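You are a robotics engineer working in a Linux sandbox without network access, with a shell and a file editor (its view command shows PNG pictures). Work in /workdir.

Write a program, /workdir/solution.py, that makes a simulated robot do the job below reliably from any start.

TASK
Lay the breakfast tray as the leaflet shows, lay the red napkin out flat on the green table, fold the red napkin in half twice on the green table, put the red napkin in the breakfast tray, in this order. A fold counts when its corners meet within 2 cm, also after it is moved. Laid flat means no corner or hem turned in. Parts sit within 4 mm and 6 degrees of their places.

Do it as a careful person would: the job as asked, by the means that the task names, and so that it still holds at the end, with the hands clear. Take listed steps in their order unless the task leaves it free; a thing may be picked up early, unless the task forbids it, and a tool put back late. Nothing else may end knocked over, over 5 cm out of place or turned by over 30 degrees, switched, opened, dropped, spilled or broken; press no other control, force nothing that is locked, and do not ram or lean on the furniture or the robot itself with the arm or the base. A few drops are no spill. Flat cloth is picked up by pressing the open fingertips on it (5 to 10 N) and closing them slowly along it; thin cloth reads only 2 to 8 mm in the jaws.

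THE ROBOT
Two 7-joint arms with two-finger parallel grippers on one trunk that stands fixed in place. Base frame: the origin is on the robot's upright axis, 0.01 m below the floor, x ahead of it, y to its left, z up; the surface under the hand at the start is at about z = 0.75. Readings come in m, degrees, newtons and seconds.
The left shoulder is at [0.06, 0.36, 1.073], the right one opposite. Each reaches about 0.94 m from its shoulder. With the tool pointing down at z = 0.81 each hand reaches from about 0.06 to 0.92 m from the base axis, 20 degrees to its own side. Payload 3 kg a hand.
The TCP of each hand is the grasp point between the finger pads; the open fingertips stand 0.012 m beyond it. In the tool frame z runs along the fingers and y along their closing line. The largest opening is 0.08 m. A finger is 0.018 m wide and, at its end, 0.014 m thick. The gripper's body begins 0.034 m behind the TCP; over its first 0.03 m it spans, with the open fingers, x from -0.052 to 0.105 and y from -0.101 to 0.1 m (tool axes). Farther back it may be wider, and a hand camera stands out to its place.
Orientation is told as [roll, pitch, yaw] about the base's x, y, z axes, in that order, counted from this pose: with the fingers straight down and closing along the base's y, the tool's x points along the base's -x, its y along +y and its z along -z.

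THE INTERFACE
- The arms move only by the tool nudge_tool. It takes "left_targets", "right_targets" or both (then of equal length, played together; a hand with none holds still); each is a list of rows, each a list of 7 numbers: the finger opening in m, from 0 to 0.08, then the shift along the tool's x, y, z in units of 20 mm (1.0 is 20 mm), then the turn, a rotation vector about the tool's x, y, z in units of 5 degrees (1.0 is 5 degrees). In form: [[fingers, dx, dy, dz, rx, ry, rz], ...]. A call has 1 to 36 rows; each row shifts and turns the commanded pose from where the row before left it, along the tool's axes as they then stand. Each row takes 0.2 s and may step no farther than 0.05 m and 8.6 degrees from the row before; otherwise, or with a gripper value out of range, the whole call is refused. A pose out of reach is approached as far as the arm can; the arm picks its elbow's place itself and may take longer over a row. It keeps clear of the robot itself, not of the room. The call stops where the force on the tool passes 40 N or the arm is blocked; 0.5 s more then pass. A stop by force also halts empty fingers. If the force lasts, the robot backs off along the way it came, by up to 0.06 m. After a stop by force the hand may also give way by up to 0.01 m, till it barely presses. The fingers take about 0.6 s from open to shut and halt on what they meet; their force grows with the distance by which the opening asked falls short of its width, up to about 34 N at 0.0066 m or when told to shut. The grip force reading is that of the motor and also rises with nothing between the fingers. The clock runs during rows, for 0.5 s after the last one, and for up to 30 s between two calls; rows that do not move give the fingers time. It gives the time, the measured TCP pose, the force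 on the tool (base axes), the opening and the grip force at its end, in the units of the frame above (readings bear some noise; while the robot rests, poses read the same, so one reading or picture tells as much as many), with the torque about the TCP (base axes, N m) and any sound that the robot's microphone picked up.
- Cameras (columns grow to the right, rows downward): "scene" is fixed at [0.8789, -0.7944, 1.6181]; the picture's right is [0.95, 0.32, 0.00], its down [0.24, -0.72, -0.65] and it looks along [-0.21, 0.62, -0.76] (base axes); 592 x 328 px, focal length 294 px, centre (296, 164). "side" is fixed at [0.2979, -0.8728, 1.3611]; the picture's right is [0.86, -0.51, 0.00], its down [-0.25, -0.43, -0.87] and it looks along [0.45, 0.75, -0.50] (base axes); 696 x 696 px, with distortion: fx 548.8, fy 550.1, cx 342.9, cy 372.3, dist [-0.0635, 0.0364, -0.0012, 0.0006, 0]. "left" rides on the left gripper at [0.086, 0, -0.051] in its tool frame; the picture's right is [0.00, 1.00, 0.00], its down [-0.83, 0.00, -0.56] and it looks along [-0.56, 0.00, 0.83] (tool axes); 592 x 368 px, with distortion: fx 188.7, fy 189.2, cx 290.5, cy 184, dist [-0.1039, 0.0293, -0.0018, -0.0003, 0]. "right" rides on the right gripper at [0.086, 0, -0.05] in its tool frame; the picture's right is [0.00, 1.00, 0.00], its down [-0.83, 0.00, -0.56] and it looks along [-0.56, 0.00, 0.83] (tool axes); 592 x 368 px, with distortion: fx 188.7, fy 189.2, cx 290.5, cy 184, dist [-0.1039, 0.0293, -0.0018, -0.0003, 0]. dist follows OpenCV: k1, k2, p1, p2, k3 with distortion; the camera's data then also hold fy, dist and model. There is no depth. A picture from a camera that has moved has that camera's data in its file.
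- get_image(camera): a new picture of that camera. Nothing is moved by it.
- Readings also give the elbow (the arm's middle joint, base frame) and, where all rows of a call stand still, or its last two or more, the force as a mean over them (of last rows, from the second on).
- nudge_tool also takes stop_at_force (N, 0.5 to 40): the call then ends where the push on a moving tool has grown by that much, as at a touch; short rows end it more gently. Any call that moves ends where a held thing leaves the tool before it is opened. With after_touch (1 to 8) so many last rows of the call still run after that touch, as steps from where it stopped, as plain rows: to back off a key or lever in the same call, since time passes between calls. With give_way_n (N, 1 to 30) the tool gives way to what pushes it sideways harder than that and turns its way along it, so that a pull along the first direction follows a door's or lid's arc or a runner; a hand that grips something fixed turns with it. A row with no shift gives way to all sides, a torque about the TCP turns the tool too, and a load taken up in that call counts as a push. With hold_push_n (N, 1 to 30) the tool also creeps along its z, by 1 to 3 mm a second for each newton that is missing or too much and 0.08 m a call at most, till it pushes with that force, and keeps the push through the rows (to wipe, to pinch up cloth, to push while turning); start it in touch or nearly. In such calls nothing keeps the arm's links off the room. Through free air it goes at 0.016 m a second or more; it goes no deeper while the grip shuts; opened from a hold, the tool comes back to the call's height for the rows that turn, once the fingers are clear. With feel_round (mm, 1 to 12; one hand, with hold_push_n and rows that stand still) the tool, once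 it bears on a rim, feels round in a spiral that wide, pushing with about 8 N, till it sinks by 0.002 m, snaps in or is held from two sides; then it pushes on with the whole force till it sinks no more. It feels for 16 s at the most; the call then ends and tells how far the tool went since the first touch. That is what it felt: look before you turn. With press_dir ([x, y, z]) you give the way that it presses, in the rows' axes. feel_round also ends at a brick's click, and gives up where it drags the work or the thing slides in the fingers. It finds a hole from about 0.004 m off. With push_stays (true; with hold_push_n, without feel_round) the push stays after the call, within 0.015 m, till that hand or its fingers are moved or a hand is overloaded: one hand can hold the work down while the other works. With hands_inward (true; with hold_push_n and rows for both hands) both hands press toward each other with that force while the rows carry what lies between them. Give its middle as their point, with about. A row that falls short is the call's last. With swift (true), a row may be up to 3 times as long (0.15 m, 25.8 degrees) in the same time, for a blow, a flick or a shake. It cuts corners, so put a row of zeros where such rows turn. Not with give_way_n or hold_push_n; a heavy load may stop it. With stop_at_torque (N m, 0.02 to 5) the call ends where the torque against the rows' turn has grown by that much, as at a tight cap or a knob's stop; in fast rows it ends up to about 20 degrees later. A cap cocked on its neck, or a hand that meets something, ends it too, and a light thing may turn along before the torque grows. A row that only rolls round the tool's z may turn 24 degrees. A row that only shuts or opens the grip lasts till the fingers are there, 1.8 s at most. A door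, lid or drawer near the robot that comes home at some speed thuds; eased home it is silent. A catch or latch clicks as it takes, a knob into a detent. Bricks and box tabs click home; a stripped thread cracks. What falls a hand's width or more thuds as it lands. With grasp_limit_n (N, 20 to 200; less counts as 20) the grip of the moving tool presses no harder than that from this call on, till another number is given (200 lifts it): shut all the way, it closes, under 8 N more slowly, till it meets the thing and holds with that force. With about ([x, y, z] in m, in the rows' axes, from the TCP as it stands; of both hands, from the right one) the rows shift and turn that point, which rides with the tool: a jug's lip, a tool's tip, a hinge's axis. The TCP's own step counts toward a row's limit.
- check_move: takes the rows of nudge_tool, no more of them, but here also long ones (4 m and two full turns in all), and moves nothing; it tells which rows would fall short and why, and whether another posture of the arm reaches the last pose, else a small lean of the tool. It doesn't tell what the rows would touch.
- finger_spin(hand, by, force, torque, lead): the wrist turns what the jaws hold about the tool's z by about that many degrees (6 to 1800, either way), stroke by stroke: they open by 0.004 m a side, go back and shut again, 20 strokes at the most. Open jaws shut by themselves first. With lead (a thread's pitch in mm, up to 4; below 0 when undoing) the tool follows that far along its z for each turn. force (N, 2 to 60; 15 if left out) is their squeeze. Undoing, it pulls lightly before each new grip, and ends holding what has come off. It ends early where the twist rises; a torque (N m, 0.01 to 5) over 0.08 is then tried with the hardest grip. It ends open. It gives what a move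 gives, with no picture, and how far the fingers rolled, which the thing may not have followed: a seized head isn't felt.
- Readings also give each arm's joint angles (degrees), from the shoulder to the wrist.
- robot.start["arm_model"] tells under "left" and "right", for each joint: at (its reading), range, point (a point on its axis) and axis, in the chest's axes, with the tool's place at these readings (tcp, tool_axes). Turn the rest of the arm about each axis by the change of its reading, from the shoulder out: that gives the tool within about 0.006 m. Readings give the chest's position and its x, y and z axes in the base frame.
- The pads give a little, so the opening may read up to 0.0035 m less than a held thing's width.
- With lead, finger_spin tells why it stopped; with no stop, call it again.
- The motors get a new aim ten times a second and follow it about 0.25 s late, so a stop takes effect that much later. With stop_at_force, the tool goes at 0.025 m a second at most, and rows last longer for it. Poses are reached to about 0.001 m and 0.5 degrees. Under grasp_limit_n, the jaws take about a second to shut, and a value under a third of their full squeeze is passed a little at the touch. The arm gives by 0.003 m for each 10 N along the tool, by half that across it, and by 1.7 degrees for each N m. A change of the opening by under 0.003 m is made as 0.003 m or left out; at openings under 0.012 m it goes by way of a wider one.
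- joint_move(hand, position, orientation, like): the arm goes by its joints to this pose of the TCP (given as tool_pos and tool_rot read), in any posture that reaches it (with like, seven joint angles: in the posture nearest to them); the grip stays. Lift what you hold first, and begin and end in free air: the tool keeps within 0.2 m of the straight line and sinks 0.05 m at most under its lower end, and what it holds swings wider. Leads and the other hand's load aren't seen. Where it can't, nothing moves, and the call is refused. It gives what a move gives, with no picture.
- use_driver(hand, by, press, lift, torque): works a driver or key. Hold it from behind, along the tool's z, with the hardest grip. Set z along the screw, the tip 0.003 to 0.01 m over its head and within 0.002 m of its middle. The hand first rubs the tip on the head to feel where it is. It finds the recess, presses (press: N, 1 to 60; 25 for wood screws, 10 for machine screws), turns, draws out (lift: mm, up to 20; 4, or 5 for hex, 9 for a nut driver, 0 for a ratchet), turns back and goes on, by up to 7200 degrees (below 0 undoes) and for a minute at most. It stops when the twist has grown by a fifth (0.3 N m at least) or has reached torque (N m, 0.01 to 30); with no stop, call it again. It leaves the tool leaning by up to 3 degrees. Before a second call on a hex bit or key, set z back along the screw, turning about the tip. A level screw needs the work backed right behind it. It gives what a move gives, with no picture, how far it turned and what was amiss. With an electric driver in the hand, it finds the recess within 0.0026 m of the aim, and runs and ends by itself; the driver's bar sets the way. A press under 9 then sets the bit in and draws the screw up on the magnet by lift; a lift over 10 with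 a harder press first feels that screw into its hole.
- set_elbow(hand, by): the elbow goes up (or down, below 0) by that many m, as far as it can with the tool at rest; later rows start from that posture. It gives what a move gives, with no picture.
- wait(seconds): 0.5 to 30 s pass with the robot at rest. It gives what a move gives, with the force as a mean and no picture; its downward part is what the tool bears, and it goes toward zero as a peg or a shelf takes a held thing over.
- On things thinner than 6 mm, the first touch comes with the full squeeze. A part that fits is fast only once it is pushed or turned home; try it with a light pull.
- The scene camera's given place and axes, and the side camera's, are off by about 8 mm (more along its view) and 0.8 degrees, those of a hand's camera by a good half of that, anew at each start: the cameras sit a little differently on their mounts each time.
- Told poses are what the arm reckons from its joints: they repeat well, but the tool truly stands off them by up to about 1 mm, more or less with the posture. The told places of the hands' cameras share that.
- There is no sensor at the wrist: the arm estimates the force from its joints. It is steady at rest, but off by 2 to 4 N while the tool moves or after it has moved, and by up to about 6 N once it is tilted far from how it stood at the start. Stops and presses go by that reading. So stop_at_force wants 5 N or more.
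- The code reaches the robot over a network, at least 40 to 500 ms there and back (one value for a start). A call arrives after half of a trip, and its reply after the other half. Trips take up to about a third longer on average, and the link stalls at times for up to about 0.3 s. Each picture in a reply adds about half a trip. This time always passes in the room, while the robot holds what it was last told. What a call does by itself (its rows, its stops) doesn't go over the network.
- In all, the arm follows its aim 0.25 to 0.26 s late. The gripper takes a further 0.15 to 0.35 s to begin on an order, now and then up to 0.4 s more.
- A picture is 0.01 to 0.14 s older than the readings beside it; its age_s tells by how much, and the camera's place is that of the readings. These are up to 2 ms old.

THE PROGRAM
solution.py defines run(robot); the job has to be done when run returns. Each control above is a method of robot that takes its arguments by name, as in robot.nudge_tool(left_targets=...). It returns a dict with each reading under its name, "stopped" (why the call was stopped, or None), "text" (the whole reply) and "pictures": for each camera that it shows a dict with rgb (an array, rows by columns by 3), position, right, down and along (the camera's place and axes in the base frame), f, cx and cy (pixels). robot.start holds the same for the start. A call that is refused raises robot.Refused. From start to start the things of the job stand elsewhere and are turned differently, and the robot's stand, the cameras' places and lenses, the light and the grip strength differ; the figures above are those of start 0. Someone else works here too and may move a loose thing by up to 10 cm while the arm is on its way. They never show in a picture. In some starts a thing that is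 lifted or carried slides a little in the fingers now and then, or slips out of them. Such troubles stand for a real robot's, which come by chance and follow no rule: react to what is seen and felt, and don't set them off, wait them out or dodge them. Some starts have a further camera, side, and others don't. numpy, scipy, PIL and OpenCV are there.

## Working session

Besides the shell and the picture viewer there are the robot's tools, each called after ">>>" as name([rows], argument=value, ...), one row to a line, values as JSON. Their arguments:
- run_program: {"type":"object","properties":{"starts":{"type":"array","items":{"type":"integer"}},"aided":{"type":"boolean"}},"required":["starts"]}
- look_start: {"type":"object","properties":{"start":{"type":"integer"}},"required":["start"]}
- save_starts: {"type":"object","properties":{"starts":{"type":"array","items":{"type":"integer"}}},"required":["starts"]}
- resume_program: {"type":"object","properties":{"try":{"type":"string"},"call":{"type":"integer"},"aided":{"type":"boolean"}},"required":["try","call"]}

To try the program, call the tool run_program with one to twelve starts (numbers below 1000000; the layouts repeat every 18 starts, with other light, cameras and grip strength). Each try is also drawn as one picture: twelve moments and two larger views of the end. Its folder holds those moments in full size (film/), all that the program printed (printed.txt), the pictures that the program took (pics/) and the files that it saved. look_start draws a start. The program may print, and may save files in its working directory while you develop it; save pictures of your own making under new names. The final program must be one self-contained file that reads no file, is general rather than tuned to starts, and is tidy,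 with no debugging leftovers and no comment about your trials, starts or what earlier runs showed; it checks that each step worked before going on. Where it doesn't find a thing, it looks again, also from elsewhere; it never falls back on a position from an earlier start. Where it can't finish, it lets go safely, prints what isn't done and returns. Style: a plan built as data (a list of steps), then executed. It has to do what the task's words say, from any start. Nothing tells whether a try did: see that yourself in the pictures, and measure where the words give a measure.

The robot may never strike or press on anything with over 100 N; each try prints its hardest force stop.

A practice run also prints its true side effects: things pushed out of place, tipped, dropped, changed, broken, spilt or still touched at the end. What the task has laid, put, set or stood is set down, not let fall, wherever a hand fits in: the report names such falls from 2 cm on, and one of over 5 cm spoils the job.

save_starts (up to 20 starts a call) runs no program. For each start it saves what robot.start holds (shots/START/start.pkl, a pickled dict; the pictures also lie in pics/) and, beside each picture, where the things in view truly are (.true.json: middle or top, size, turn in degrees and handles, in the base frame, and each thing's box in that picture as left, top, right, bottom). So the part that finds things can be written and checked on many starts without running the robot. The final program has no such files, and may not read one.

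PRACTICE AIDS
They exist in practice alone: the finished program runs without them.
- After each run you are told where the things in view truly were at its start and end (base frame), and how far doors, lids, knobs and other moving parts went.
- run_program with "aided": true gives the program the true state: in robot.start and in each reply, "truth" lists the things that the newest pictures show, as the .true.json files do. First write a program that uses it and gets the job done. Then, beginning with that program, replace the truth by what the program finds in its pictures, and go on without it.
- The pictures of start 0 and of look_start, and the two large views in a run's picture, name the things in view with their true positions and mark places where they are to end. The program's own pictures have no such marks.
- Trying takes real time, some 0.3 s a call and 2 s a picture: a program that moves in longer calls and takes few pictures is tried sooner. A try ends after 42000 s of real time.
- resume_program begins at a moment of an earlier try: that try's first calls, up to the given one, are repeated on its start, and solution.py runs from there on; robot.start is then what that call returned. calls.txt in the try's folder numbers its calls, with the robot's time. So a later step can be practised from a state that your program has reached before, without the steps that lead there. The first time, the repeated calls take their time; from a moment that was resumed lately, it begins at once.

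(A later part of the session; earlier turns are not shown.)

```bash
cd /workdir && cat src/90_napkin* src/95_plan*
```

```text
# ---------------------------------------------------------------- spreading the napkin

NARROW_GAP, WIDE_GAP = 0.048, 0.066
ONE_LAYER_READS = 0.00255
AT_HEMS = [{hand: pose([ahead, 0.14 * side, 0]) for hand, side in SIDE.items()} for ahead in (-0.165, 0.165)]
BY_A_HEM = Drape(0.36, 0.37, 0.39, 0.04, 0, [face_to_face(0.33, -90), *AT_HEMS])
BY_A_DIAGONAL = Drape(0.29, 0.48, 0.32, 0.05, 0, [])
BY_A_CORNER = Drape(0.46, 0.2, 0.47, 0.03, 0, [])
SHAKING_HEIGHT = 0.42


def hem_likeness(first, second):
    """How much two corners of the outline look like the ends of one hem, from 0 to 1."""
    ends = [a.squareness * (1 + 2 * np.exp(-(angle_between(a.sides, b.point - a.point).min() / 18) ** 2))
            for a, b in ((first, second), (second, first))]
    return (sum(ends) + 4 * np.exp(-((norm(first.point - second.point) - NAPKIN) / 0.13) ** 2)) / 10


def count_near(point, others):
    return sum(norm(p[:2] - point[:2]) < 0.09 for p in others)


def has_room(bench, hand, pinch):
    """Whether the hand gets to this pinch on the table or in the tray's bed, clear of other things."""
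    tips = placed(tool_frame(pinch.pose), finger_points(pinch.gap))
    return (bench.room(hand, pinch.pose) > 0 and bench.within_edges(tips).min() > 0.002
            and bench.clearance(tips) > -TRAY_FLOOR - 0.004
            and norm(bench.arms.outward(hand, pinch.pose)) > LOW_RANGE[0] - 0.03)


def corner_pinches(bench, sheet, hand, corner, toward, turn):
    """The pinches of a corner after which the hand can turn that much, each with its cost, the best first.

    Narrow jaws take the top layer alone. They open wider where they close aslant to the weave or have missed.
    """
    side = min(corner.sides, key=lambda direction: angle_between(direction, toward))
    options = []
    for askew in range(0, 360, 15):
        gap = min(NARROW_GAP + 0.006 * (count_near(corner.point, bench.tried) + (20 < askew % 90 < 70)), WIDE_GAP)
        yaw = wrapped(bearing(side) + 90 + askew, MIDDLE_YAW[hand])
        site = sheet.pinch_site(corner.point, yaw, gap) if abs(yaw + turn - MIDDLE_YAW[hand]) < 115 else None
        if site is None:
            continue
        still = np.sign((site - corner.point) @ heading(yaw + 90))
        pinch = Pinch(bench.reaching(hand, at_height(site, bench.top + FINGERTIP), yaw), gap, still)
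        costs = [0.04 * (askew % 180 > 0 and corner.squareness > SQUARE_ENOUGH / 2), abs(wrapped(askew, 0, 180)) / 2000,
                 norm(site - corner.point), 2 * max(EASY_RANGE[0] - norm(bench.arms.outward(hand, site)), 0),
                 abs(yaw + turn) / 20000, abs(pinch.pose[4]) / 600, 0.02 * bench.times_tried(pinch.pose)]
        if has_room(bench, hand, pinch):
            options.append((sum(costs), pinch))
    return sorted(options, key=lambda option: option[0])


def lifts_by_two_corners(bench, sheet):
    """Lifts by two corners of the outline that lie about side by side, the most promising first.

    The held hem leads, or it would end turned back. A mere bundle is not laid close to the table's near edge.
    """
    def promise(pair):
        return hem_likeness(*pair) - 0.06 * sum(count_near(c.point, bench.tried + bench.last_held) for c in pair)

    pairs = [(a, b) for a, b in product(sheet.corners, repeat=2)
             if norm(a.point - b.point) > 0.2 and abs(bearing(a.point - b.point) - 90) < 60]
    stance = {hand: pose([0, 0.14 * side, 0]) for hand, side in SIDE.items()}
    facings = bearing(bench.table[:, 0]) + np.arange(-30, 21, 10)
    away, toward = (find_lanes(bench, stance, BY_A_HEM, facings + way)[0][1] for way in (0, 180))
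    for left, right in sorted(pairs, key=promise, reverse=True)[:8]:
        ahead = bearing(left.point - right.point) - 90
        inward = heading(ahead) * np.sign((sheet.middle - left.point) @ heading(ahead))
        taut = hem_likeness(left, right) > 0.6 and abs(norm(left.point - right.point) - NAPKIN) < 0.018
        least_behind = 0.02 if bench.within_edges(toward[:3]) > 0.12 else 0.08
        lane = toward if (sheet.middle - left.point) @ heading(ahead) > least_behind else away
        turn = wrapped(lane[3], 0, 180) - ahead
        options = product(corner_pinches(bench, sheet, "left", left, right.point - left.point, turn)[:12],
                          corner_pinches(bench, sheet, "right", right, left.point - right.point, turn)[:12])
        lifts = (Lift(bench, {"left": a, "right": b}, lane[3] - turn)
                 for (_, a), (_, b) in sorted(options, key=lambda pair: pair[0][0] + pair[1][0]))
        for lift in islice((lift for lift in lifts if lift.span() > LEAST_SPAN and lift.fits(lift.place)), 2):
            length = NAPKIN + FINGERTIP - abs((lift.place[:3] - left.point) @ inward)
            drape = BY_A_HEM._replace(length=length, run=length)
            if lift.fits(*way_up(lift, lane), *descent(lane, drape)):
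                yield lift, lane, drape, taut


def way_up(lift, lane):
    return behind(lift.place, 0, 0.3), behind(lane, 0.17, SHAKING_HEIGHT)


def hang_by_two_corners(bench, lift, lane, drape, taut):
    """Lift the napkin, shake it out unless it hangs taut, and lay it down with a long run if there is room for one."""
    lift.take()
    times = {hand: count_near(pinch.pose, bench.last_held) + 1 + (bench.arms.opening(hand) > ONE_LAYER_READS)
             for hand, pinch in lift.pinches.items()}
    lift.lead(*way_up(lift, lane), speed=0.2)
    span = lift.span()
    if not taut:
        lift.shake(-0.08 * UP)
        lift.check()
        lift.stretch()
        lift.shake(-0.09 * bench.table[:3, 0])
    hanging = BY_A_DIAGONAL if lift.span() + 2 * drape.length > 2.9 * NAPKIN else drape
    for way in ways_to_lay(bench, lift.stance(), hanging, [lane[3]]):
        if lift.can_pass(*descent(*way)):
            lane, drape = way
            break
    else:
        lift.set_apart(span)
    lift.lay(behind(lane, SPLAY, drape.height), drape._replace(run=drape.run - SPLAY), 0.15)
    lift.let_go_of_hem()
    lift.withdraw()
    bench.tried, bench.last_held = [], [bench.arms.aim[hand] for hand in HANDS for _ in range(times[hand])]


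def hang_by_one_corner(bench, sheet):
    """Lift the napkin by one point and lay it across the table at full length: its far tip is then a corner."""
    options = []
    for hand in HANDS:
        stance = {hand: pose([0, 0, 0], MIDDLE_YAW[hand])}
        tightness, lane = find_lanes(bench, stance, BY_A_CORNER, (-105, -90, -75, 75, 90, 105))[0]
        options += [(cost - 0.02 * corner.squareness + 0.05 * tightness, hand, pinch, lane) for corner in sheet.corners
                    for cost, pinch in corner_pinches(bench, sheet, hand, corner, sheet.middle - corner.point, 0)]
    if not options:
        raise Setback("no hand can take the napkin where it lies")
    _, hand, pinch, lane = min(options, key=lambda option: option[0])
    lift = Lift(bench, {hand: pinch}, lane[3] + pinch.pose[5] - MIDDLE_YAW[hand])
    lift.get_ready(ELBOW_UP)
    lift.take()
    lift.lead(behind(lift.place, 0, 0.3), behind(lane, 0.25, 0.53), speed=0.2)
    lift.shake(-0.1 * UP)
    lift.check()
    lift.lay(lane, BY_A_CORNER, 0.17)
    lift.push_over()
    bench.tried, bench.last_held, bench.vain_lifts = [], [], 0


def uncover(bench, part):
    """Lift the napkin off the part and lay it back toward its own middle."""
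    sheet, hidden = Sheet(bench, bench.views), at_height(bench.parts[part][:3, 3], bench.top)
    away = unit(sheet.middle - hidden)
    beside = [Corner(hidden + distance * away, [away], 0) for distance in (0.08, 0.1, 0.12)]
    bench.note_heights()
    options = [(cost + norm(spot.point - hidden), hand, pinch) for spot, hand in product(beside, HANDS)
               for cost, pinch in corner_pinches(bench, sheet, hand, spot, away, 0)]
    if options:
        _, hand, pinch = min(options, key=lambda option: option[0])
        lift = Lift(bench, {hand: pinch._replace(still=0)}, bearing(away))
        lift.get_ready(ELBOW_UP)
        lift.take()
        lift.lead(behind(lift.place, 0, 0.12), behind(lift.place, -0.08, 0.12), behind(lift.place, -0.12, 0.05),
                  speed=0.06)
        lift.push_over()


def shake_out(bench, sheet):
    """Lift the napkin by two corners, or by one where that isn't possible or has not opened it for long."""
    bench.vain_lifts = 0 if sheet.openness > 0.8 else bench.vain_lifts + 1
    for lift, lane, drape, taut in islice(lifts_by_two_corners(bench, sheet), 5 * (bench.vain_lifts < 9)):
        lift.get_ready(ELBOW_UP)
        if lift.can_pass(*way_up(lift, lane), *descent(lane, drape)):
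            return hang_by_two_corners(bench, lift, lane, drape, taut)
    hang_by_one_corner(bench, sheet)


def pressing(bench, hand, point, inward, stroke):
    """Shut fingertips on the cloth, as near to the point as they can stand and then go outward by the stroke."""
    for inset, yaw in product(np.arange(0, 0.11, 0.015), (90, 45, 0)):
        site = at_height(point + inset * inward, bench.top + FINGERTIP)
        end = Pinch(bench.reaching(hand, site, bearing(bench.table[:, 0]) - SIDE[hand] * yaw), 0.0, 0)
        start = end._replace(pose=carried(end.pose, level_frame(stroke * inward)))
        if has_room(bench, hand, end) and has_room(bench, hand, start):
            return start
    return None


def pull_taut(bench, ends, slack):
    """Hold one end down and stroke this much slack out toward the other, which has more room; tells if it could."""
    off_things = bench.chart.distance_to(bench.fixed > 0)
    fixed, loose = sorted(ends, key=lambda end: min(bench.within_edges(end), bench.chart.read(off_things, end),
                                                    end[0] - EASY_RANGE[0] + 0.05))
    way = unit(loose - fixed)
    holder, stroker = HANDS if way[1] < 0 else HANDS[::-1]
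    presses = {holder: pressing(bench, holder, fixed + 0.03 * way, way, 0),
               stroker: pressing(bench, stroker, loose - max(0.015, 0.03 - slack) * way, -way, slack)}
    if any(press is None for press in presses.values()):
        return False
    hands = Lift(bench, presses, 0)
    hands.get_ready(ELBOW_OUT)
    if not hands.can_pass(hands.place):
        return False
    hands.press_and_slide({holder: [np.eye(4)], stroker: [level_frame(slack * way)]})
    return True


def smooth_out(bench):
    """Pull an almost open napkin along its shorter diagonal till it lies flat and square; gives its outline."""
    pulled = np.zeros(2)
    for pulls_left in range(4, -1, -1):
        sheet = look_at_napkin(bench)
        tips = sheet.quadrangle(0).tips
        diagonals = norm(tips[:2] - tips[2:])
        shorter = diagonals.argmin()
        slack = (diagonals.max() if is_flat(sheet) else DIAGONAL + 0.008) - diagonals[shorter]
        helps = sheet.openness > 0.8 and 0.007 < slack < 0.06 and abs(diagonals[shorter] - pulled[shorter]) > 0.003
        if not (helps and pulls_left and pull_taut(bench, tips[shorter::2], slack)):
            break
        pulled[shorter] = diagonals[shorter]
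    return sheet


def spread_napkin(bench):
    """Hang the napkin from its corners, lay it down and smooth it, till it lies flat where it can be folded."""
    bench.map_table([view for standpoint in STANDPOINTS[0] for view in bench.look_from_above(*standpoint)])
    for _ in range(8):
        sheet = smooth_out(bench)
        if is_flat(sheet) and any(lifts_to_fold(bench, sheet, FIRST_FOLD)):
            return
        shake_out(bench, sheet)
    raise Setback("the napkin does not lie flat")


# ---------------------------------------------------------------- folding the napkin

# A fold halves the napkin's length. The first one is laid askew, so that the hands can stand
# one behind the other for the second without the arms meeting.
Fold = namedtuple("Fold", "width gap push drape facings")
FIRST_FOLD = Fold(NAPKIN, 0.052, PINCH_PUSH, Drape(0.185, 0.37, 0.31, 0.028, 55, [face_to_face(0.15, 0)]), (-45, 135))
SECOND_FOLD = Fold(NAPKIN / 2, 0.05, RESTING_PUSH,
                   Drape(0.185, 0.26, 0.31, 0.028, 55, [{"right": pose([0, 0, 0], 60)}]), (0, 180))
HEM_INSET, CREASE_INSET = 0.018, 0.011
FOLDING_HEIGHT = 0.21


def lifts_to_fold(bench, sheet, fold):
    """Lifts by both ends of the line that the fold is to lie on, with their lanes; the roomiest first."""
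    yaw, doubled = bearing(bench.table[:, 0]), fold.width < NAPKIN
    quadrangle = sheet.quadrangle(wrapped(bench.creases[0] + 90, yaw, 180) if doubled else yaw)
    if not is_rectangle(quadrangle, NAPKIN, fold.width, 0.02):
        return
    ends = dict(zip(HANDS, quadrangle.corners.reshape(2, 2, 3).mean(axis=1)))
    ahead = bearing(ends["left"] - ends["right"]) - 90
    pinches = {}
    for hand in HANDS:
        inward = unit(ends[other(hand)] - ends[hand])
        inset = CREASE_INSET if doubled and inward @ heading(bench.creases[0]) < 0 else HEM_INSET
        inset += np.median((sheet.edge[norm(sheet.edge - ends[hand]) < 0.05] - ends[hand]) @ inward)
        site = at_height(ends[hand] + inset * inward, bench.top + FINGERTIP)
        pinches[hand] = Pinch(pose(site, bearing(inward)), fold.gap, 0)
        if not has_room(bench, hand, pinches[hand]):
            return
    stance = Lift(bench, pinches, ahead).stance()
    ways = ways_to_lay(bench, stance, fold.drape, yaw + np.array(fold.facings))
    for share, (lane, drape) in product((1, 0.7, 0.4), ways):
        lane = lane * [1, 1, 1, 1, share]
        lift = Lift(bench, pinches, ahead + lane[3] - wrapped(lane[3], yaw, 180))
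        if lift.fits(behind(lift.place, 0, FOLDING_HEIGHT), *descent(lane, drape)):
            yield lift, lane, drape


def fold_napkin(bench, fold):
    """Raise the napkin by its middle line, so that the halves come together, and lay it down doubled."""
    sheet = look_at_napkin(bench)
    for lift, *_ in islice(lifts_to_fold(bench, sheet, fold), 1):
        lift.get_ready(ELBOW_OUT)
        sheet = lift.look_closely(sheet)
    for lift, lane, drape in lifts_to_fold(bench, sheet, fold):
        if lift.can_pass(behind(lift.place, 0, FOLDING_HEIGHT), *descent(lane, drape)):
            break
    else:
        shake_out(bench, look_at_napkin(bench))
        raise Undone("the napkin does not lie ready for this fold")
    lift.take(fold.push)
    bench.creases = lane[3] + np.r_[0, bench.creases[0] - lift.place[3]]
    lift.lead(behind(lift.place, 0, FOLDING_HEIGHT), speed=0.1)
    lift.lay(lane, drape, 0.08)
    lift.check()
    lift.push_over()
    bench.tried = list(bench.arms.aim.values())
    if not is_rectangle(look_at_napkin(bench).quadrangle(lane[3]), NAPKIN / 2, fold.width, 0.02):
        raise Undone("the fold is askew")


# ---------------------------------------------------------------- putting the napkin in the tray

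PACKET_REACH = 0.13
TIP_GAP = 0.055


def packet_frame(bench, sheet):
    """The twice folded napkin's frame: under its middle, x toward the tip in which the creases meet."""
    quadrangle = sheet.quadrangle(bench.creases[0])
    if not is_rectangle(quadrangle, NAPKIN / 2, NAPKIN / 2, 0.03):
        raise Undone("the napkin is no longer neatly folded")
    middle = bench.napkin = at_height(quadrangle.corners.mean(axis=0), bench.top)
    tip = max(quadrangle.corners, key=lambda corner: corner @ sum(map(heading, bench.creases)))
    return level_frame(middle, bearing(tip - middle))


def look_down(bench, where):
    """Look straight down on this frame with the right hand's camera."""
    yaw = bearing(bench.tray[:, 0]) + 45
    bench.arms.gap["right"] = OPEN
    bench.send("right", pose(at_height(where[:3, 3], bench.top + 0.2) + 0.055 * heading(yaw), yaw, 20))
    return [bench.arms.look("right")]


def slide_packet(bench, packet, *goals):
    """Press on the middle of the folded napkin, which holds its layers together, and slide it through these frames."""
    turn = bearing((goals[-1] @ inverse(packet))[:, 0])
    hand = Lift(bench, {"right": Pinch(pose(packet[:3, 3] + UP * FINGERTIP, 60 - turn / 2), OPEN, 0)}, 0)
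    hand.get_ready(ELBOW_OUT)
    hand.press_and_slide({"right": [goal @ inverse(packet) for goal in goals]})
    bench.creases += turn


def draw_over_rim(bench, sheet, entered):
    """Pinch the folded napkin's tip, where all layers hang together, and draw it low into the tray."""
    way = bearing(entered[:, 0])
    tip = sheet.edge[(sheet.edge @ heading(way)).argmax()]
    site = at_height(tip - (TIP_GAP / 2 - 0.002) * heading(way), bench.top + FINGERTIP)
    lift = Lift(bench, {"right": Pinch(pose(site, way + 90), TIP_GAP, 1)}, way)
    lift.get_ready(ELBOW_OUT)
    lift.take(RESTING_PUSH)
    end = np.r_[placed(entered, [PACKET_REACH - TIP_GAP, 0, 0])[:2], TRAY_FLOOR + 0.03, way, 0]
    left = norm((end - lift.place)[:2])
    lift.lead(behind(lift.place, 0, 0.04), behind(end, 0.8 * left, 0.065), behind(end, 0.45 * left, 0.065),
              behind(end, 0.15 * left, 0.045), end, speed=0.05)
    lift.check()
    lift.push_over()


def by_the_bed(bench, inward=0.0, aside=0.0, turn=0.0):
    """A frame near the middle of the tray's bed; its x points the way that the napkin comes in."""
    return bench.tray @ level_frame([TRAY_BED[0], 0, 0], -90) @ level_frame([inward, aside, 0], turn)


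def put_napkin_in_tray(bench):
    """Slide the folded napkin up to the tray, draw it in tip first and turn it square, so that no layer hangs free."""
    packet = packet_frame(bench, look_at_napkin(bench))
    bench.follow_tray(look_down(bench, by_the_bed(bench)))
    progress = (inverse(by_the_bed(bench)) @ packet)[0, 3]
    if progress < -TRAY_HALF[1] - NAPKIN / 4:
        waiting = by_the_bed(bench, -TRAY_HALF[1] - 0.04 - PACKET_REACH, -0.01)
        slide_packet(bench, packet, waiting)
        packet = waiting
    if progress < -0.04:
        draw_over_rim(bench, Sheet(bench, look_down(bench, packet)), by_the_bed(bench, -0.01, -0.01))
    for _ in range(3):
        sheet = Sheet(bench, look_down(bench, by_the_bed(bench)))
        bench.follow_tray(sheet.views)
        packet = packet_frame(bench, sheet)
        if abs(placed(inverse(by_the_bed(bench)), sheet.edge)[:, :2]).max() < TRAY_HALF[1]:
            return
        goal = by_the_bed(bench, turn=45)
        turn = bearing((goal @ inverse(packet))[:, 0])
        slide_packet(bench, packet, packet @ level_frame([0, 0, 0], 0.7 * turn), goal)
    raise Undone("the napkin does not lie within the tray")


# ---------------------------------------------------------------- the plan

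Step = namedtuple("Step", "name action arguments attempts")

PLAN = [
    Step("find the table and the tray", Bench.get_bearings, (), 3),
    Step("stand the juice glass in the tray", lay_part, (GLASS, 0), 10),
    Step("stand the egg cup in the tray", lay_part, (CUP, 1), 10),
    Step("stand the honey jar in the tray", lay_part, (JAR, 2), 10),
    Step("stand the salt shaker in the tray", lay_part, (SHAKER, 3), 10),
    Step("set the egg in its cup", lay_part, (EGG, CUP), 10),
    Step("chart the cleared table", Bench.survey, (STANDPOINTS[0],), 3),
    Step("lay the napkin out flat", spread_napkin, (), 60),
    Step("fold the napkin in half", fold_napkin, (FIRST_FOLD,), 20),
    Step("fold the napkin in half again", fold_napkin, (SECOND_FOLD,), 16),
    Step("put the napkin in the tray", put_napkin_in_tray, (), 12),
]


def free_hands(bench):
    """Set down whatever the hands still hold, open them and raise them clear."""
    arms = bench.arms
    if bench.table is None:
        return
    arms.rest(1.0)
    holding = [hand for hand in HANDS if arms.gap[hand] == 0 and arms.opening(hand) > 0.001]
    if holding and bench.napkin is not None:
        middle = np.mean([arms.aim[hand][:3] for hand in holding], axis=0)
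        if middle[2] > bench.top + OVER_THINGS:
            arms.follow({hand: [arms.aim[hand] + np.r_[(bench.napkin - middle)[:2], 0, 0, 0, 0]] for hand in holding}, 0.1)
    if holding:
        arms.follow({hand: [at_height(arms.aim[hand], min(arms.aim[hand][2], bench.top + 0.04))] for hand in holding},
                    0.025, stop_at_force=8)
    shut = [hand for hand in HANDS if arms.gap[hand] == 0]
    if shut:
        arms.jaws({hand: min(arms.opening(hand) + 0.025, OPEN) for hand in shut}, 3)
    if arms.follow({hand: [bench.aloft(hand, arms.aim[hand], OVER_THINGS)] for hand in HANDS}, 0.1):
        apart = np.r_[0.025 * unit(arms.aim["left"][:2] - arms.aim["right"][:2]), 0, 0, 0, 0]
        arms.follow({hand: [arms.aim[hand] + side * apart] for hand, side in SIDE.items()}, 0.05)


def run(robot):
    bench = Bench(robot)
    attempts, current = [0] * len(PLAN), 0
    while current < len(PLAN) and attempts[current] < PLAN[current].attempts:
        step = PLAN[current]
        attempts[current] += 1
        try:
            step.action(bench, *step.arguments)
            current += 1
        except (Setback, robot.Refused) as trouble:
            print(f"{step.name}: {trouble}")
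            free_hands(bench)
            if isinstance(trouble, Undone):
                current = [step.action for step in PLAN].index(spread_napkin)
    if bench.table is not None:
        bench.arms.follow({hand: bench.route(hand, bench.parked(hand), OVER_THINGS) for hand in HANDS}, 0.24)
    for step in PLAN[current:]:
        print("not done:", step.name)
```

```bash
cd /workdir && cat src/10_base.py && grep -n "FOREARM\|UNDER_WRIST\|HAND_BODY" src/20_shapes.py && sed -n '/^HAND_BODY/,/^def /p' src/20_shapes.py | head -40; cat dev/r4.py dev/debug.py dev/cd.py
```

```text
"""Lay the breakfast tray, then spread the napkin, fold it twice and put it in the tray.

The job is the list PLAN at the end of this file. Lengths are in metres and angles in degrees.
A tool pose is [x, y, z, roll, pitch, yaw] as the robot reads it; a frame is a 4 x 4 matrix.
"""
from collections import namedtuple
from contextlib import suppress
from copy import copy
from functools import cached_property
from itertools import islice, product

import cv2
import numpy as np
from scipy import ndimage
from scipy.optimize import least_squares
from scipy.spatial.distance import cdist
from scipy.spatial.transform import Rotation

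HANDS = ("left", "right")
UP = np.array([0.0, 0.0, 1.0])


class Setback(Exception):
    """An attempt did not work out; the step may be tried again."""


class Undone(Setback):
    """The napkin has to be laid out afresh."""


# ---------------------------------------------------------------- geometry

def norm(v):
    return np.linalg.norm(v, axis=-1)


def unit(v):
    return v / np.maximum(norm(v), 1e-12)[..., None]


def heading(angle):
    """The level unit vector that points that many degrees left of the base's x."""
    return np.array([np.cos(np.radians(angle)), np.sin(np.radians(angle)), 0.0])


def bearing(v):
    return np.degrees(np.arctan2(v[1], v[0]))


def wrapped(angle, middle=0.0, period=360.0):
    return (angle - middle + period / 2) % period - period / 2 + middle


def angle_between(a, b):
    return np.degrees(np.arccos(np.clip(np.sum(unit(a) * unit(b), -1), -1, 1)))


def frame(rotation, origin):
    result = np.eye(4)
    result[:3, :3], result[:3, 3] = rotation, origin
    return result


def level_frame(origin, yaw=0.0, tilt=0.0):
    """A frame whose z leans by tilt toward the heading yaw."""
    return frame(Rotation.from_euler("yz", [tilt, yaw], degrees=True).as_matrix(), origin)


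def shifted(start, by):
    """The frame moved by by[:3] and turned about its own origin by the rotation vector by[3:]."""
    turn = cv2.Rodrigues(np.radians(np.asarray(by[3:6], float)))[0]
    return frame(turn @ start[:3, :3], start[:3, 3] + by[:3])


def inverse(f):
    return frame(f[:3, :3].T, -f[:3, :3].T @ f[:3, 3])


def placed(f, points):
    return np.asarray(points, float) @ f[:3, :3].T + f[:3, 3]


def pose(position, yaw=0.0, lean=0.0, roll=0.0):
    """A tool pose. A positive lean tips the hand about its closing line, camera side up."""
    return np.array([*position, roll, lean, yaw], float)


def raised(p, by):
    result = np.array(p, float)
    result[2] += by
    return result


def at_height(p, z):
    return raised(p, z - p[2])


POINTING_DOWN = np.diag([-1.0, 1.0, -1.0])


def tool_frame(p):
    return frame(Rotation.from_euler("xyz", p[3:], degrees=True).as_matrix() @ POINTING_DOWN, p[:3])


def tool_pose(f):
    return np.r_[f[:3, 3], Rotation.from_matrix(f[:3, :3] @ POINTING_DOWN).as_euler("xyz", degrees=True)]


def tipped(p, toward, angle):
    """The tool pose with its fingers swung by this angle from straight down toward a level direction."""
    return tool_pose(shifted(tool_frame(p), np.r_[0, 0, 0, angle * unit(np.cross(toward, UP))]))


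def carried(p, motion):
    """The tool pose after a level motion, given as a frame."""
    return np.r_[placed(motion, p[:3]), p[3:5], p[5] + bearing(motion[:, 0])]


def box(xs, ys, zs, spacing=1.0):
    """A lattice of points that fills the box with these ranges."""
    axes = [np.linspace(a, b, int(abs(b - a) / spacing) + 2) for a, b in (xs, ys, zs)]
    return np.array(list(product(*axes)))


def circle(radius, z, count):
    """Points and counter-clockwise tangents of a level circle round the z axis."""
    a = np.linspace(0, 2 * np.pi, count, endpoint=False)
    return (np.c_[radius * np.cos(a), radius * np.sin(a), np.full(count, z)],
            np.c_[-np.sin(a), np.cos(a), np.zeros(count)])


14:HAND_BODY = np.vstack([box((-0.019, 0.019), (-0.104, 0.104), (-0.06, -0.034), 0.016),
21:FOREARM = np.vstack([[0, 0, 0], [-0.088, -0.04, 0], box((-0.36, -0.14), (-0.078, 0), (0, 0), 0.05)[::2]])
22:FOREARM_RADIUS = 0.045
23:UNDER_WRIST = box((-0.18, -0.02), (-0.13, 0.055), (-0.045, -0.045), 0.06)[::2]
HAND_BODY = np.vstack([box((-0.019, 0.019), (-0.104, 0.104), (-0.06, -0.034), 0.016),
                       box((-0.032, 0.032), (-0.104, 0.104), (-0.11, -0.07), 0.03),
                       box((-0.052, -0.03), (-0.02, 0.02), (-0.083, -0.043), 0.016),
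                       box((0.06, 0.108), (-0.02, 0.02), (-0.085, -0.046), 0.016),
                       box((-0.02, 0.02), (-0.088, 0.088), (-0.16, -0.13)),
                       box((-0.05, 0.05), (-0.06, 0.06), (-0.26, -0.14), 0.045)])
# The left forearm's core and wrist's underside, in a level frame at the top of the hand, x away from the shoulder.
FOREARM = np.vstack([[0, 0, 0], [-0.088, -0.04, 0], box((-0.36, -0.14), (-0.078, 0), (0, 0), 0.05)[::2]])
FOREARM_RADIUS = 0.045
UNDER_WRIST = box((-0.18, -0.02), (-0.13, 0.055), (-0.045, -0.045), 0.06)[::2]
LINE_OF_SIGHT = np.linspace([0.08, 0, -0.045], [0.03, 0, 0.0], 8)

TRAY_HALF = np.array([0.158, 0.124])
TRAY_TOP, TRAY_FLOOR = 0.018, 0.006
TRAY_BED, TRAY_BED_HALF = np.array([-0.034, 0.0, TRAY_FLOOR]), 0.118
WELLS = [(0.121, 0.080, 0.0265), (0.121, 0.020, 0.0215), (0.121, -0.036, 0.0225), (0.121, -0.088, 0.0175)]


def joined(pieces):
import random, resource
chance = random.SystemRandom().random
def zoom(b, cam):
    im = np.array(b.robot.get_image(camera=cam)['pictures'][cam]['rgb'], np.float32)[70:330, 134:446]
    im = 255 * np.clip(im / np.percentile(im, 99), 0, 1) ** .7
    cv2.imwrite(f'shot_{Spy.me.n:04d}.png', cv2.resize(im, (360, 300), interpolation=cv2.INTER_CUBIC).clip(0, 255).astype(np.uint8)[..., ::-1])
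MODE = []
_take3 = Lift.take
def _take4(l, *a):
    if MODE: log('F0', inlift(l))
    _take3(l, *a)
    if MODE: log('F1', inlift(l), gaps(l.bench))
Lift.take = _take4
def probe(b, h, pt, yaw, push=5, base=0):
    a = b.arms; a.gap[h] = 0.0
    p = pose(at_height(pt, b.top + FINGERTIP + base), yaw)
    b.travel({h: raised(p, .02)}, .03); a.follow({h: [raised(p, .007)]}, .025)
    a.jaws({h: 0.0}, 1, 9, {h: 0}, hold_push_n=push)
    z, f = a.measured(h)[2] - p[2], a.force(h)[2]
    a.follow({h: [raised(p, .02)]}, .08)
    return round(float(z * 1e3), 1)
def probes(b, sheet, second, base=0):
    q = sheet.quadrangle(b.creases[0]); r0 = rel()
    ks = [int((q.corners @ sum(map(heading, b.creases))).argmin())] if second else [1, 2]
    for i in ks:
        k = q.corners[i]; d = unit(unit(q.corners[i - 1] - k) + unit(q.corners[(i + 1) % 4] - k))
        opts = [(h, Pinch(pose(at_height(k, b.top + FINGERTIP + base), wrapped(bearing(d), MIDDLE_YAW[h], 180)), 0.0, 0)) for h in HANDS]
        h, pin = min(opts, key=lambda o: abs(norm(b.arms.outward(o[0], k)) - .56) + (b.room(o[0], o[1].pose) < 0))
        if b.room(h, pin.pose) < 0: log('NOPROBE'); continue
        Lift(b, {h: pin}, 0).get_ready(ELBOW_OUT); b.arms.gap[h] = 0.0; b.send(h, raised(pin.pose, .05))
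        out = [probe(b, h, k + s * d, pin.pose[5], base=base) for s in (.07, .024, .014, .006)]
        log('PROBE', 1 + second, out, [x[:2] for x in inframe(level_frame(k, bearing(d))) if abs(x[0]) + abs(x[1]) < 150], r0, rel())
        b.arms.follow({h: [b.aloft(h, b.arms.aim[h], .3)]}, .24)
def kshot(b):
    k = own().mean(axis=0); c = np.array(Spy.me.truth['red napkin']['centre']); yaw = bearing(c - k)
    for y in (yaw, yaw + 180):
        for h in ('right', 'left'):
            p = pose(at_height(k, b.top + .06) + .02 * heading(y), y)
            if abs(wrapped(y - MIDDLE_YAW[h])) < 105 and b.room(h, p) > 0:
                b.arms.gap[h] = OPEN; b.send(h, p); zoom(b, h); log('KSHOT', 'in' if y > yaw else 'out', rel())
                b.arms.follow({h: [b.aloft(h, b.arms.aim[h], .3)]}, .24); break
_fold = fold_napkin
def fold_napkin(b, fold):
    MODE[:] = ['A']; second = fold.width < NAPKIN
    log('FOLD', 1 + second, fold.gap, 'A')
    try: _fold(b, fold)
    finally: log('FOLDED', rel()); MODE[:] = []
    probes(b, LAST[0], second)
    if second: kshot(b)
LAST = []
_look = look_at_napkin
def look_at_napkin(b): LAST[:] = [_look(b)]; return LAST[0]
_put = put_napkin_in_tray
def put_napkin_in_tray(b):
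    _put(b); log('CYCLE', rel()); log('RSS', resource.getrusage(0).ru_maxrss // 1000); raise Undone('again')
trace('slide_packet', lambda r, b, p, *g: (inframe(g[-1]), rel()))
trace('draw_over_rim', lambda r, b, s, g: (inframe(g), rel()))
trace('pull_taut', lambda r, b, e, l: (r, round(1e3 * l), rel()))
trace('hang_by_one_corner', before=lambda b, s: '')
trace('spread_napkin', lambda r, b: ('FLAT', nap(b)))
_hang = hang_by_two_corners
def hang_by_two_corners(b, l, lane, drape, taut):
    calm = taut and chance() > .35
    log('HANG2', 'calm' if calm else 'taut' if taut else 'slack', round(lane[3])); _hang(b, l, lane, drape, calm)
LIMIT = 1800
time_limit(LIMIT); retrace()
_fh = free_hands
def free_hands(b):
    _fh(b)
    if Spy.me.t > LIMIT + 50 or os.path.exists('/workdir/dev/STOP'): raise TimeUp
run = spied(run)

# ======== development only ========
import pickle, time, traceback
np.set_printoptions(precision=4, suppress=True, linewidth=200)
TRUE = dict(zip(PARTS, ['blue juice glass', 'white egg cup', 'small honey jar', 'salt shaker', 'white egg']))
JOINTS = []
class Spy:
    me = None
    def __init__(s, robot):
        s.r = robot; s.start = robot.start; s.Refused = robot.Refused; s.n = 0; s.t = 0; s.truth = {}; Spy.me = s; s.last = None; s.pics = {}; s.f = open('log.txt', 'w'); s.t0 = time.time()
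    def __getattr__(s, name):
        def call(**kw):
            r = getattr(s.r, name)(**kw); s.n += 1
            if 'time_s' in r: s.t = r['time_s']; s.last = r; JOINTS.append((s.n, {k: r[k] for k in r if k.endswith(('angles', 'elbow', 'tool_pos', 'tool_rot', '_force', 'gap'))}))
            for t in r.get('truth') or []: s.truth[t['name'] + ('_top' if 'top' in t else '')] = t
            ex = [l for l in r['text'].split('\n') if not l.startswith(('left_', 'right_', 'chest', 'time_s', 'left joints', 'right joints', 'taken', 'stops so far', 'hardest press')) and 'as much as was asked' not in l]
            if ex and name != 'check_move': log('  !', name, str(ex)[:260])
            if name == 'check_move': s.checked = r['text']
            if name == 'get_image':
                c = kw['camera']; s.pics[s.n] = dict({k: v for k, v in r['pictures'][c].items() if k != 'rgb'}, cam=c, truth=dict(s.truth), read={k: v for k, v in (s.last or {}).items() if k not in ('text', 'truth', 'pictures')})
            return r
        return call
def log(*a):
    __import__('builtins').print(f'[{Spy.me.n} {Spy.me.t:.0f}s]', *a, file=Spy.me.f, flush=True)
def true_frame(part):
    t = Spy.me.truth.get(TRUE[part])
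    return None if t is None else level_frame(t['centre'], t['yaw'] - 90, t['tilt'])
def fr(f): return None if f is None else f'{(f[:3, 3] * 1e3).round(1)} tilt {angle_between(f[:3, 2], UP):.1f}@{bearing(f[:, 2]):.0f}'
def trace(name, after=None, before=None, owner=None):
    fn = getattr(owner, name) if owner else globals()[name]
    def w(*a, **k):
        if before: log(name, '>', before(*a, **k))
        try: r = fn(*a, **k)
        except Setback as e:
            if not getattr(e, 'seen', 0): log('SETBACK in', name, e); e.seen = 1
            raise
        if after: log(name, after(r, *a, **k))
        return r
    setattr(owner, name, w) if owner else globals().__setitem__(name, w)
def true_held(b, hand, part):
    t = true_frame(part)
    return None if t is None else inverse(tool_frame(b.arms.measured(hand))) @ t
trace('locate', lambda r, b, p: (p.name, [q.name[:5] for q in b.parts], fr(b.parts[p]), fr(true_frame(p))))
trace('uncover', lambda r, b, p: p.name)
trace('make_room', lambda r, b, p: p.name)
trace('plan_transfer', lambda r, b, p, g: r and (r.hand, round(float(r.cost), 1), r.take.round(3).tolist(), r.give.round(3).tolist(), 'direct' if r.goal is g else 'relay'))
trace('pick_up', lambda r, b, h, p, t: (fr(r), fr(true_held(b, h, p)), b.arms.opening(h)))
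trace('check_hold', lambda r, b, h, p, held, v: ('same' if r is held else 'SLID ' + fr(r), fr(true_held(b, h, p)), b.arms.opening(h)))
trace('touch', lambda r, a, h, g, *x: (r, ((a.measured(h) - g)[:3] * 1e3).round(1).tolist(), a.force(h).tolist()), owner=Arms)
trace('seen_in_seat', lambda r, b, p, pl, h: ('goal', fr(seat(b, p, pl)), 'seen', fr(r), 'true', fr(true_frame(p))))
trace('lay_part')
BENCH = []
_init = Bench.__init__
def _keep(self, robot): _init(self, robot); BENCH.append(self)
Bench.__init__ = _keep
def spied(fn):
    def run(robot):
        spy = Spy(robot)
        try: fn(spy)
        except Exception as e: type(e).__name__ == 'TimeUp' or log(traceback.format_exc()) or __import__('builtins').print(traceback.format_exc()[-200:])
        finally:
            b = BENCH[-1]
            log('END real', round(time.time() - spy.t0))
            pickle.dump(dict(joints=JOINTS, pics=spy.pics, mount={h: (m.told, m.error) for h, m in b.arms.mount.items()}, table=b.table, half=b.table_half, tray=b.tray), open('data.pkl', 'wb'))
    return run
import os
def tp(b, x, y, z=0.0): return placed(b.table, [x, y, z])
def intab(b, p): return (placed(inverse(b.table), p) * 1e3).round().astype(int).tolist()
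def own(): return np.array(Spy.me.truth['red napkin']['own_corners'])
def face(): o = own(); return '+' if np.cross(o[1] - o[0], o[2] - o[1])[2] > 0 else '-'
def nap(b):
    t = Spy.me.truth.get('red napkin')
    return t and (intab(b, t['own_corners']), t['lies_open'], round((t['top_z'] - b.top) * 1e3))
def gaps(b): return [round(b.arms.opening(h) * 1e3, 1) for h in HANDS]
def hands(b): return [(h[0], intab(b, b.arms.measured(h)[:3]), round(b.arms.opening(h) * 1e3, 1), b.arms.force(h).round().tolist()) for h in HANDS]
def snap(b, cam='scene'):
    b.robot.get_image(camera=cam); log('snap', nap(b), hands(b))
_sheet = Sheet.__init__
def _sheet2(self, b, views, *a):
    _sheet(self, b, views, *a)
    c = self.chart; im = c.rgb.astype(np.uint8).copy()
    def cell(p): return tuple(int(q) for q in np.round(c.cells(p))[::-1])
    for p in self.edge[::3]: cv2.circle(im, cell(p), 0, (255, 255, 0), -1)
    for q in self.corners: cv2.circle(im, cell(q.point), 5 + int(6 * q.squareness), (0, 255, 255), 1)
    if 'red napkin' in Spy.me.truth:
        for p, col in zip(own(), [(255, 255, 255), (0, 0, 255), (0, 0, 0), (255, 0, 255)]): cv2.circle(im, cell(p), 3, col, -1)
    b.pic = (im, cell, Spy.me.n); save_top(b)
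    q = self.quadrangle(0); log('sheet', (q.sides * 1e3).round().astype(int), round(q.stray * 1e3), nap(b))
def save_top(b):
    im = b.pic[0][15:325, 30:][::-1, ::-1].copy()
    cv2.putText(im, f'{b.pic[2]}', (44, 34), 0, 0.6, (255, 255, 255), 1)
    cv2.imwrite(f'top_{b.pic[2]:04d}.png', im[..., ::-1])
Sheet.__init__ = _sheet2
def restored(robot, src):
    b = Bench(robot); D = pickle.load(open(f'/workdir/runs/{src}/data.pkl', 'rb'))
    for h in HANDS: b.arms.mount[h].error = D['mount'][h][1]
    b.table, b.table_half, b.tray = D['table'], D['half'], D['tray']
    return b
def rel():
    if 'red napkin' not in Spy.me.truth: return None
    o = own(); return (norm(o[:, None] - o) * 1e3).round().astype(int)[np.triu_indices(4, 1)].tolist()
def inlift(l):
    if 'red napkin' not in Spy.me.truth: return None
    return (placed(inverse(level_frame([*l.place[:2], l.bench.top], l.place[3])), own()) * 1e3).round().astype(int).tolist()
def shot(b, cam):
    im = np.array(b.robot.get_image(camera=cam)['pictures'][cam]['rgb'], np.uint8)
    im = cv2.resize(im, (500, 500))[120:420, 100:460] if cam == 'side' else im[20:320, 110:470] if cam == 'scene' else cv2.resize(im[:340, 86:494], (360, 300))
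    cv2.imwrite(f'shot_{Spy.me.n:04d}.png', im[..., ::-1])
def swivel(b):
    out = []
    for h in HANDS:
        s = b.arms.shoulder[h]; d = b.arms.measured(h)[:3] - s
        out.append(int(SIDE[h] * (np.array(b.arms.state[h + '_elbow']) - s) @ heading(bearing(d) + 90) * 100))
    return out
_take = Lift.take
def _take2(l, *a):
    b = l.bench; n0 = len(b.tried)
    ok = False
    try: _take(l, *a); ok = True
    finally:
        for h, p in l.pinches.items():
            miss = not ok and any(q is p.pose for q in b.tried[n0:])
            log('PINCH', h[0], 'gap', p.gap, 'MISS' if miss else round(b.arms.opening(h) * 1e3, 1), intab(b, p.pose[:3])[:2], 'yaw', round(p.pose[5]), 'lean', round(p.pose[4]), 'sw', swivel(b)[h == 'right'])
            if hasattr(b, 'pic'): cv2.line(b.pic[0], *[b.pic[1](p.pose[:3] + k * p.gap / 2 * heading(p.pose[5] + 90)) for k in (1, -1)], (0, 0, 0) if miss else (255, 255, 255), 2)
        if hasattr(b, 'pic'): save_top(b)
Lift.take = _take2
trace('stretch', lambda r, l: round(l.span(), 3), owner=Lift)
trace('lay', lambda r, l, lane, d, *a: (intab(l.bench, lane[:3])[:2], round(lane[3]), 'run%d' % round(1e3 * (d.run - d.length)), gaps(l.bench), inlift(l)), owner=Lift)
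trace('let_go_of_hem', lambda r, l, *a: inlift(l), owner=Lift)
trace('push_over', lambda r, l: inlift(l), owner=Lift)
_cf = Arms.can_follow
def _cf2(a, paths):
    r = _cf(a, paths)
    if not r: log('CANNOT', getattr(Spy.me, 'checked', '')[:330].replace('\n', ' '))
    return r
Arms.can_follow = _cf2
trace('packet_frame', lambda r, b, s: ('PACKET', rel()))
trace('free_hands')
def print(*a): log('PRINT', *a)
def retrace():
    PLAN[:] = [s._replace(action=globals().get(s.action.__name__, s.action)) for s in PLAN]
def closeup(b, h, pt, yaw, z=.05):
    b.arms.gap[h] = OPEN
    b.travel({h: pose(at_height(pt, b.top + z) + .02 * heading(yaw), yaw)}, .08); shot(b, h)
class TimeUp(Exception): pass
def time_limit(seconds):
    look = globals()['look_at_napkin']
    def limited(b):
        s = look(b)
        if Spy.me.t > seconds or os.path.exists('/workdir/dev/STOP'): raise TimeUp
        return s
    globals()['look_at_napkin'] = limited
def inframe(f): return (placed(inverse(f), own()) * 1e3).round().astype(int).tolist()
```

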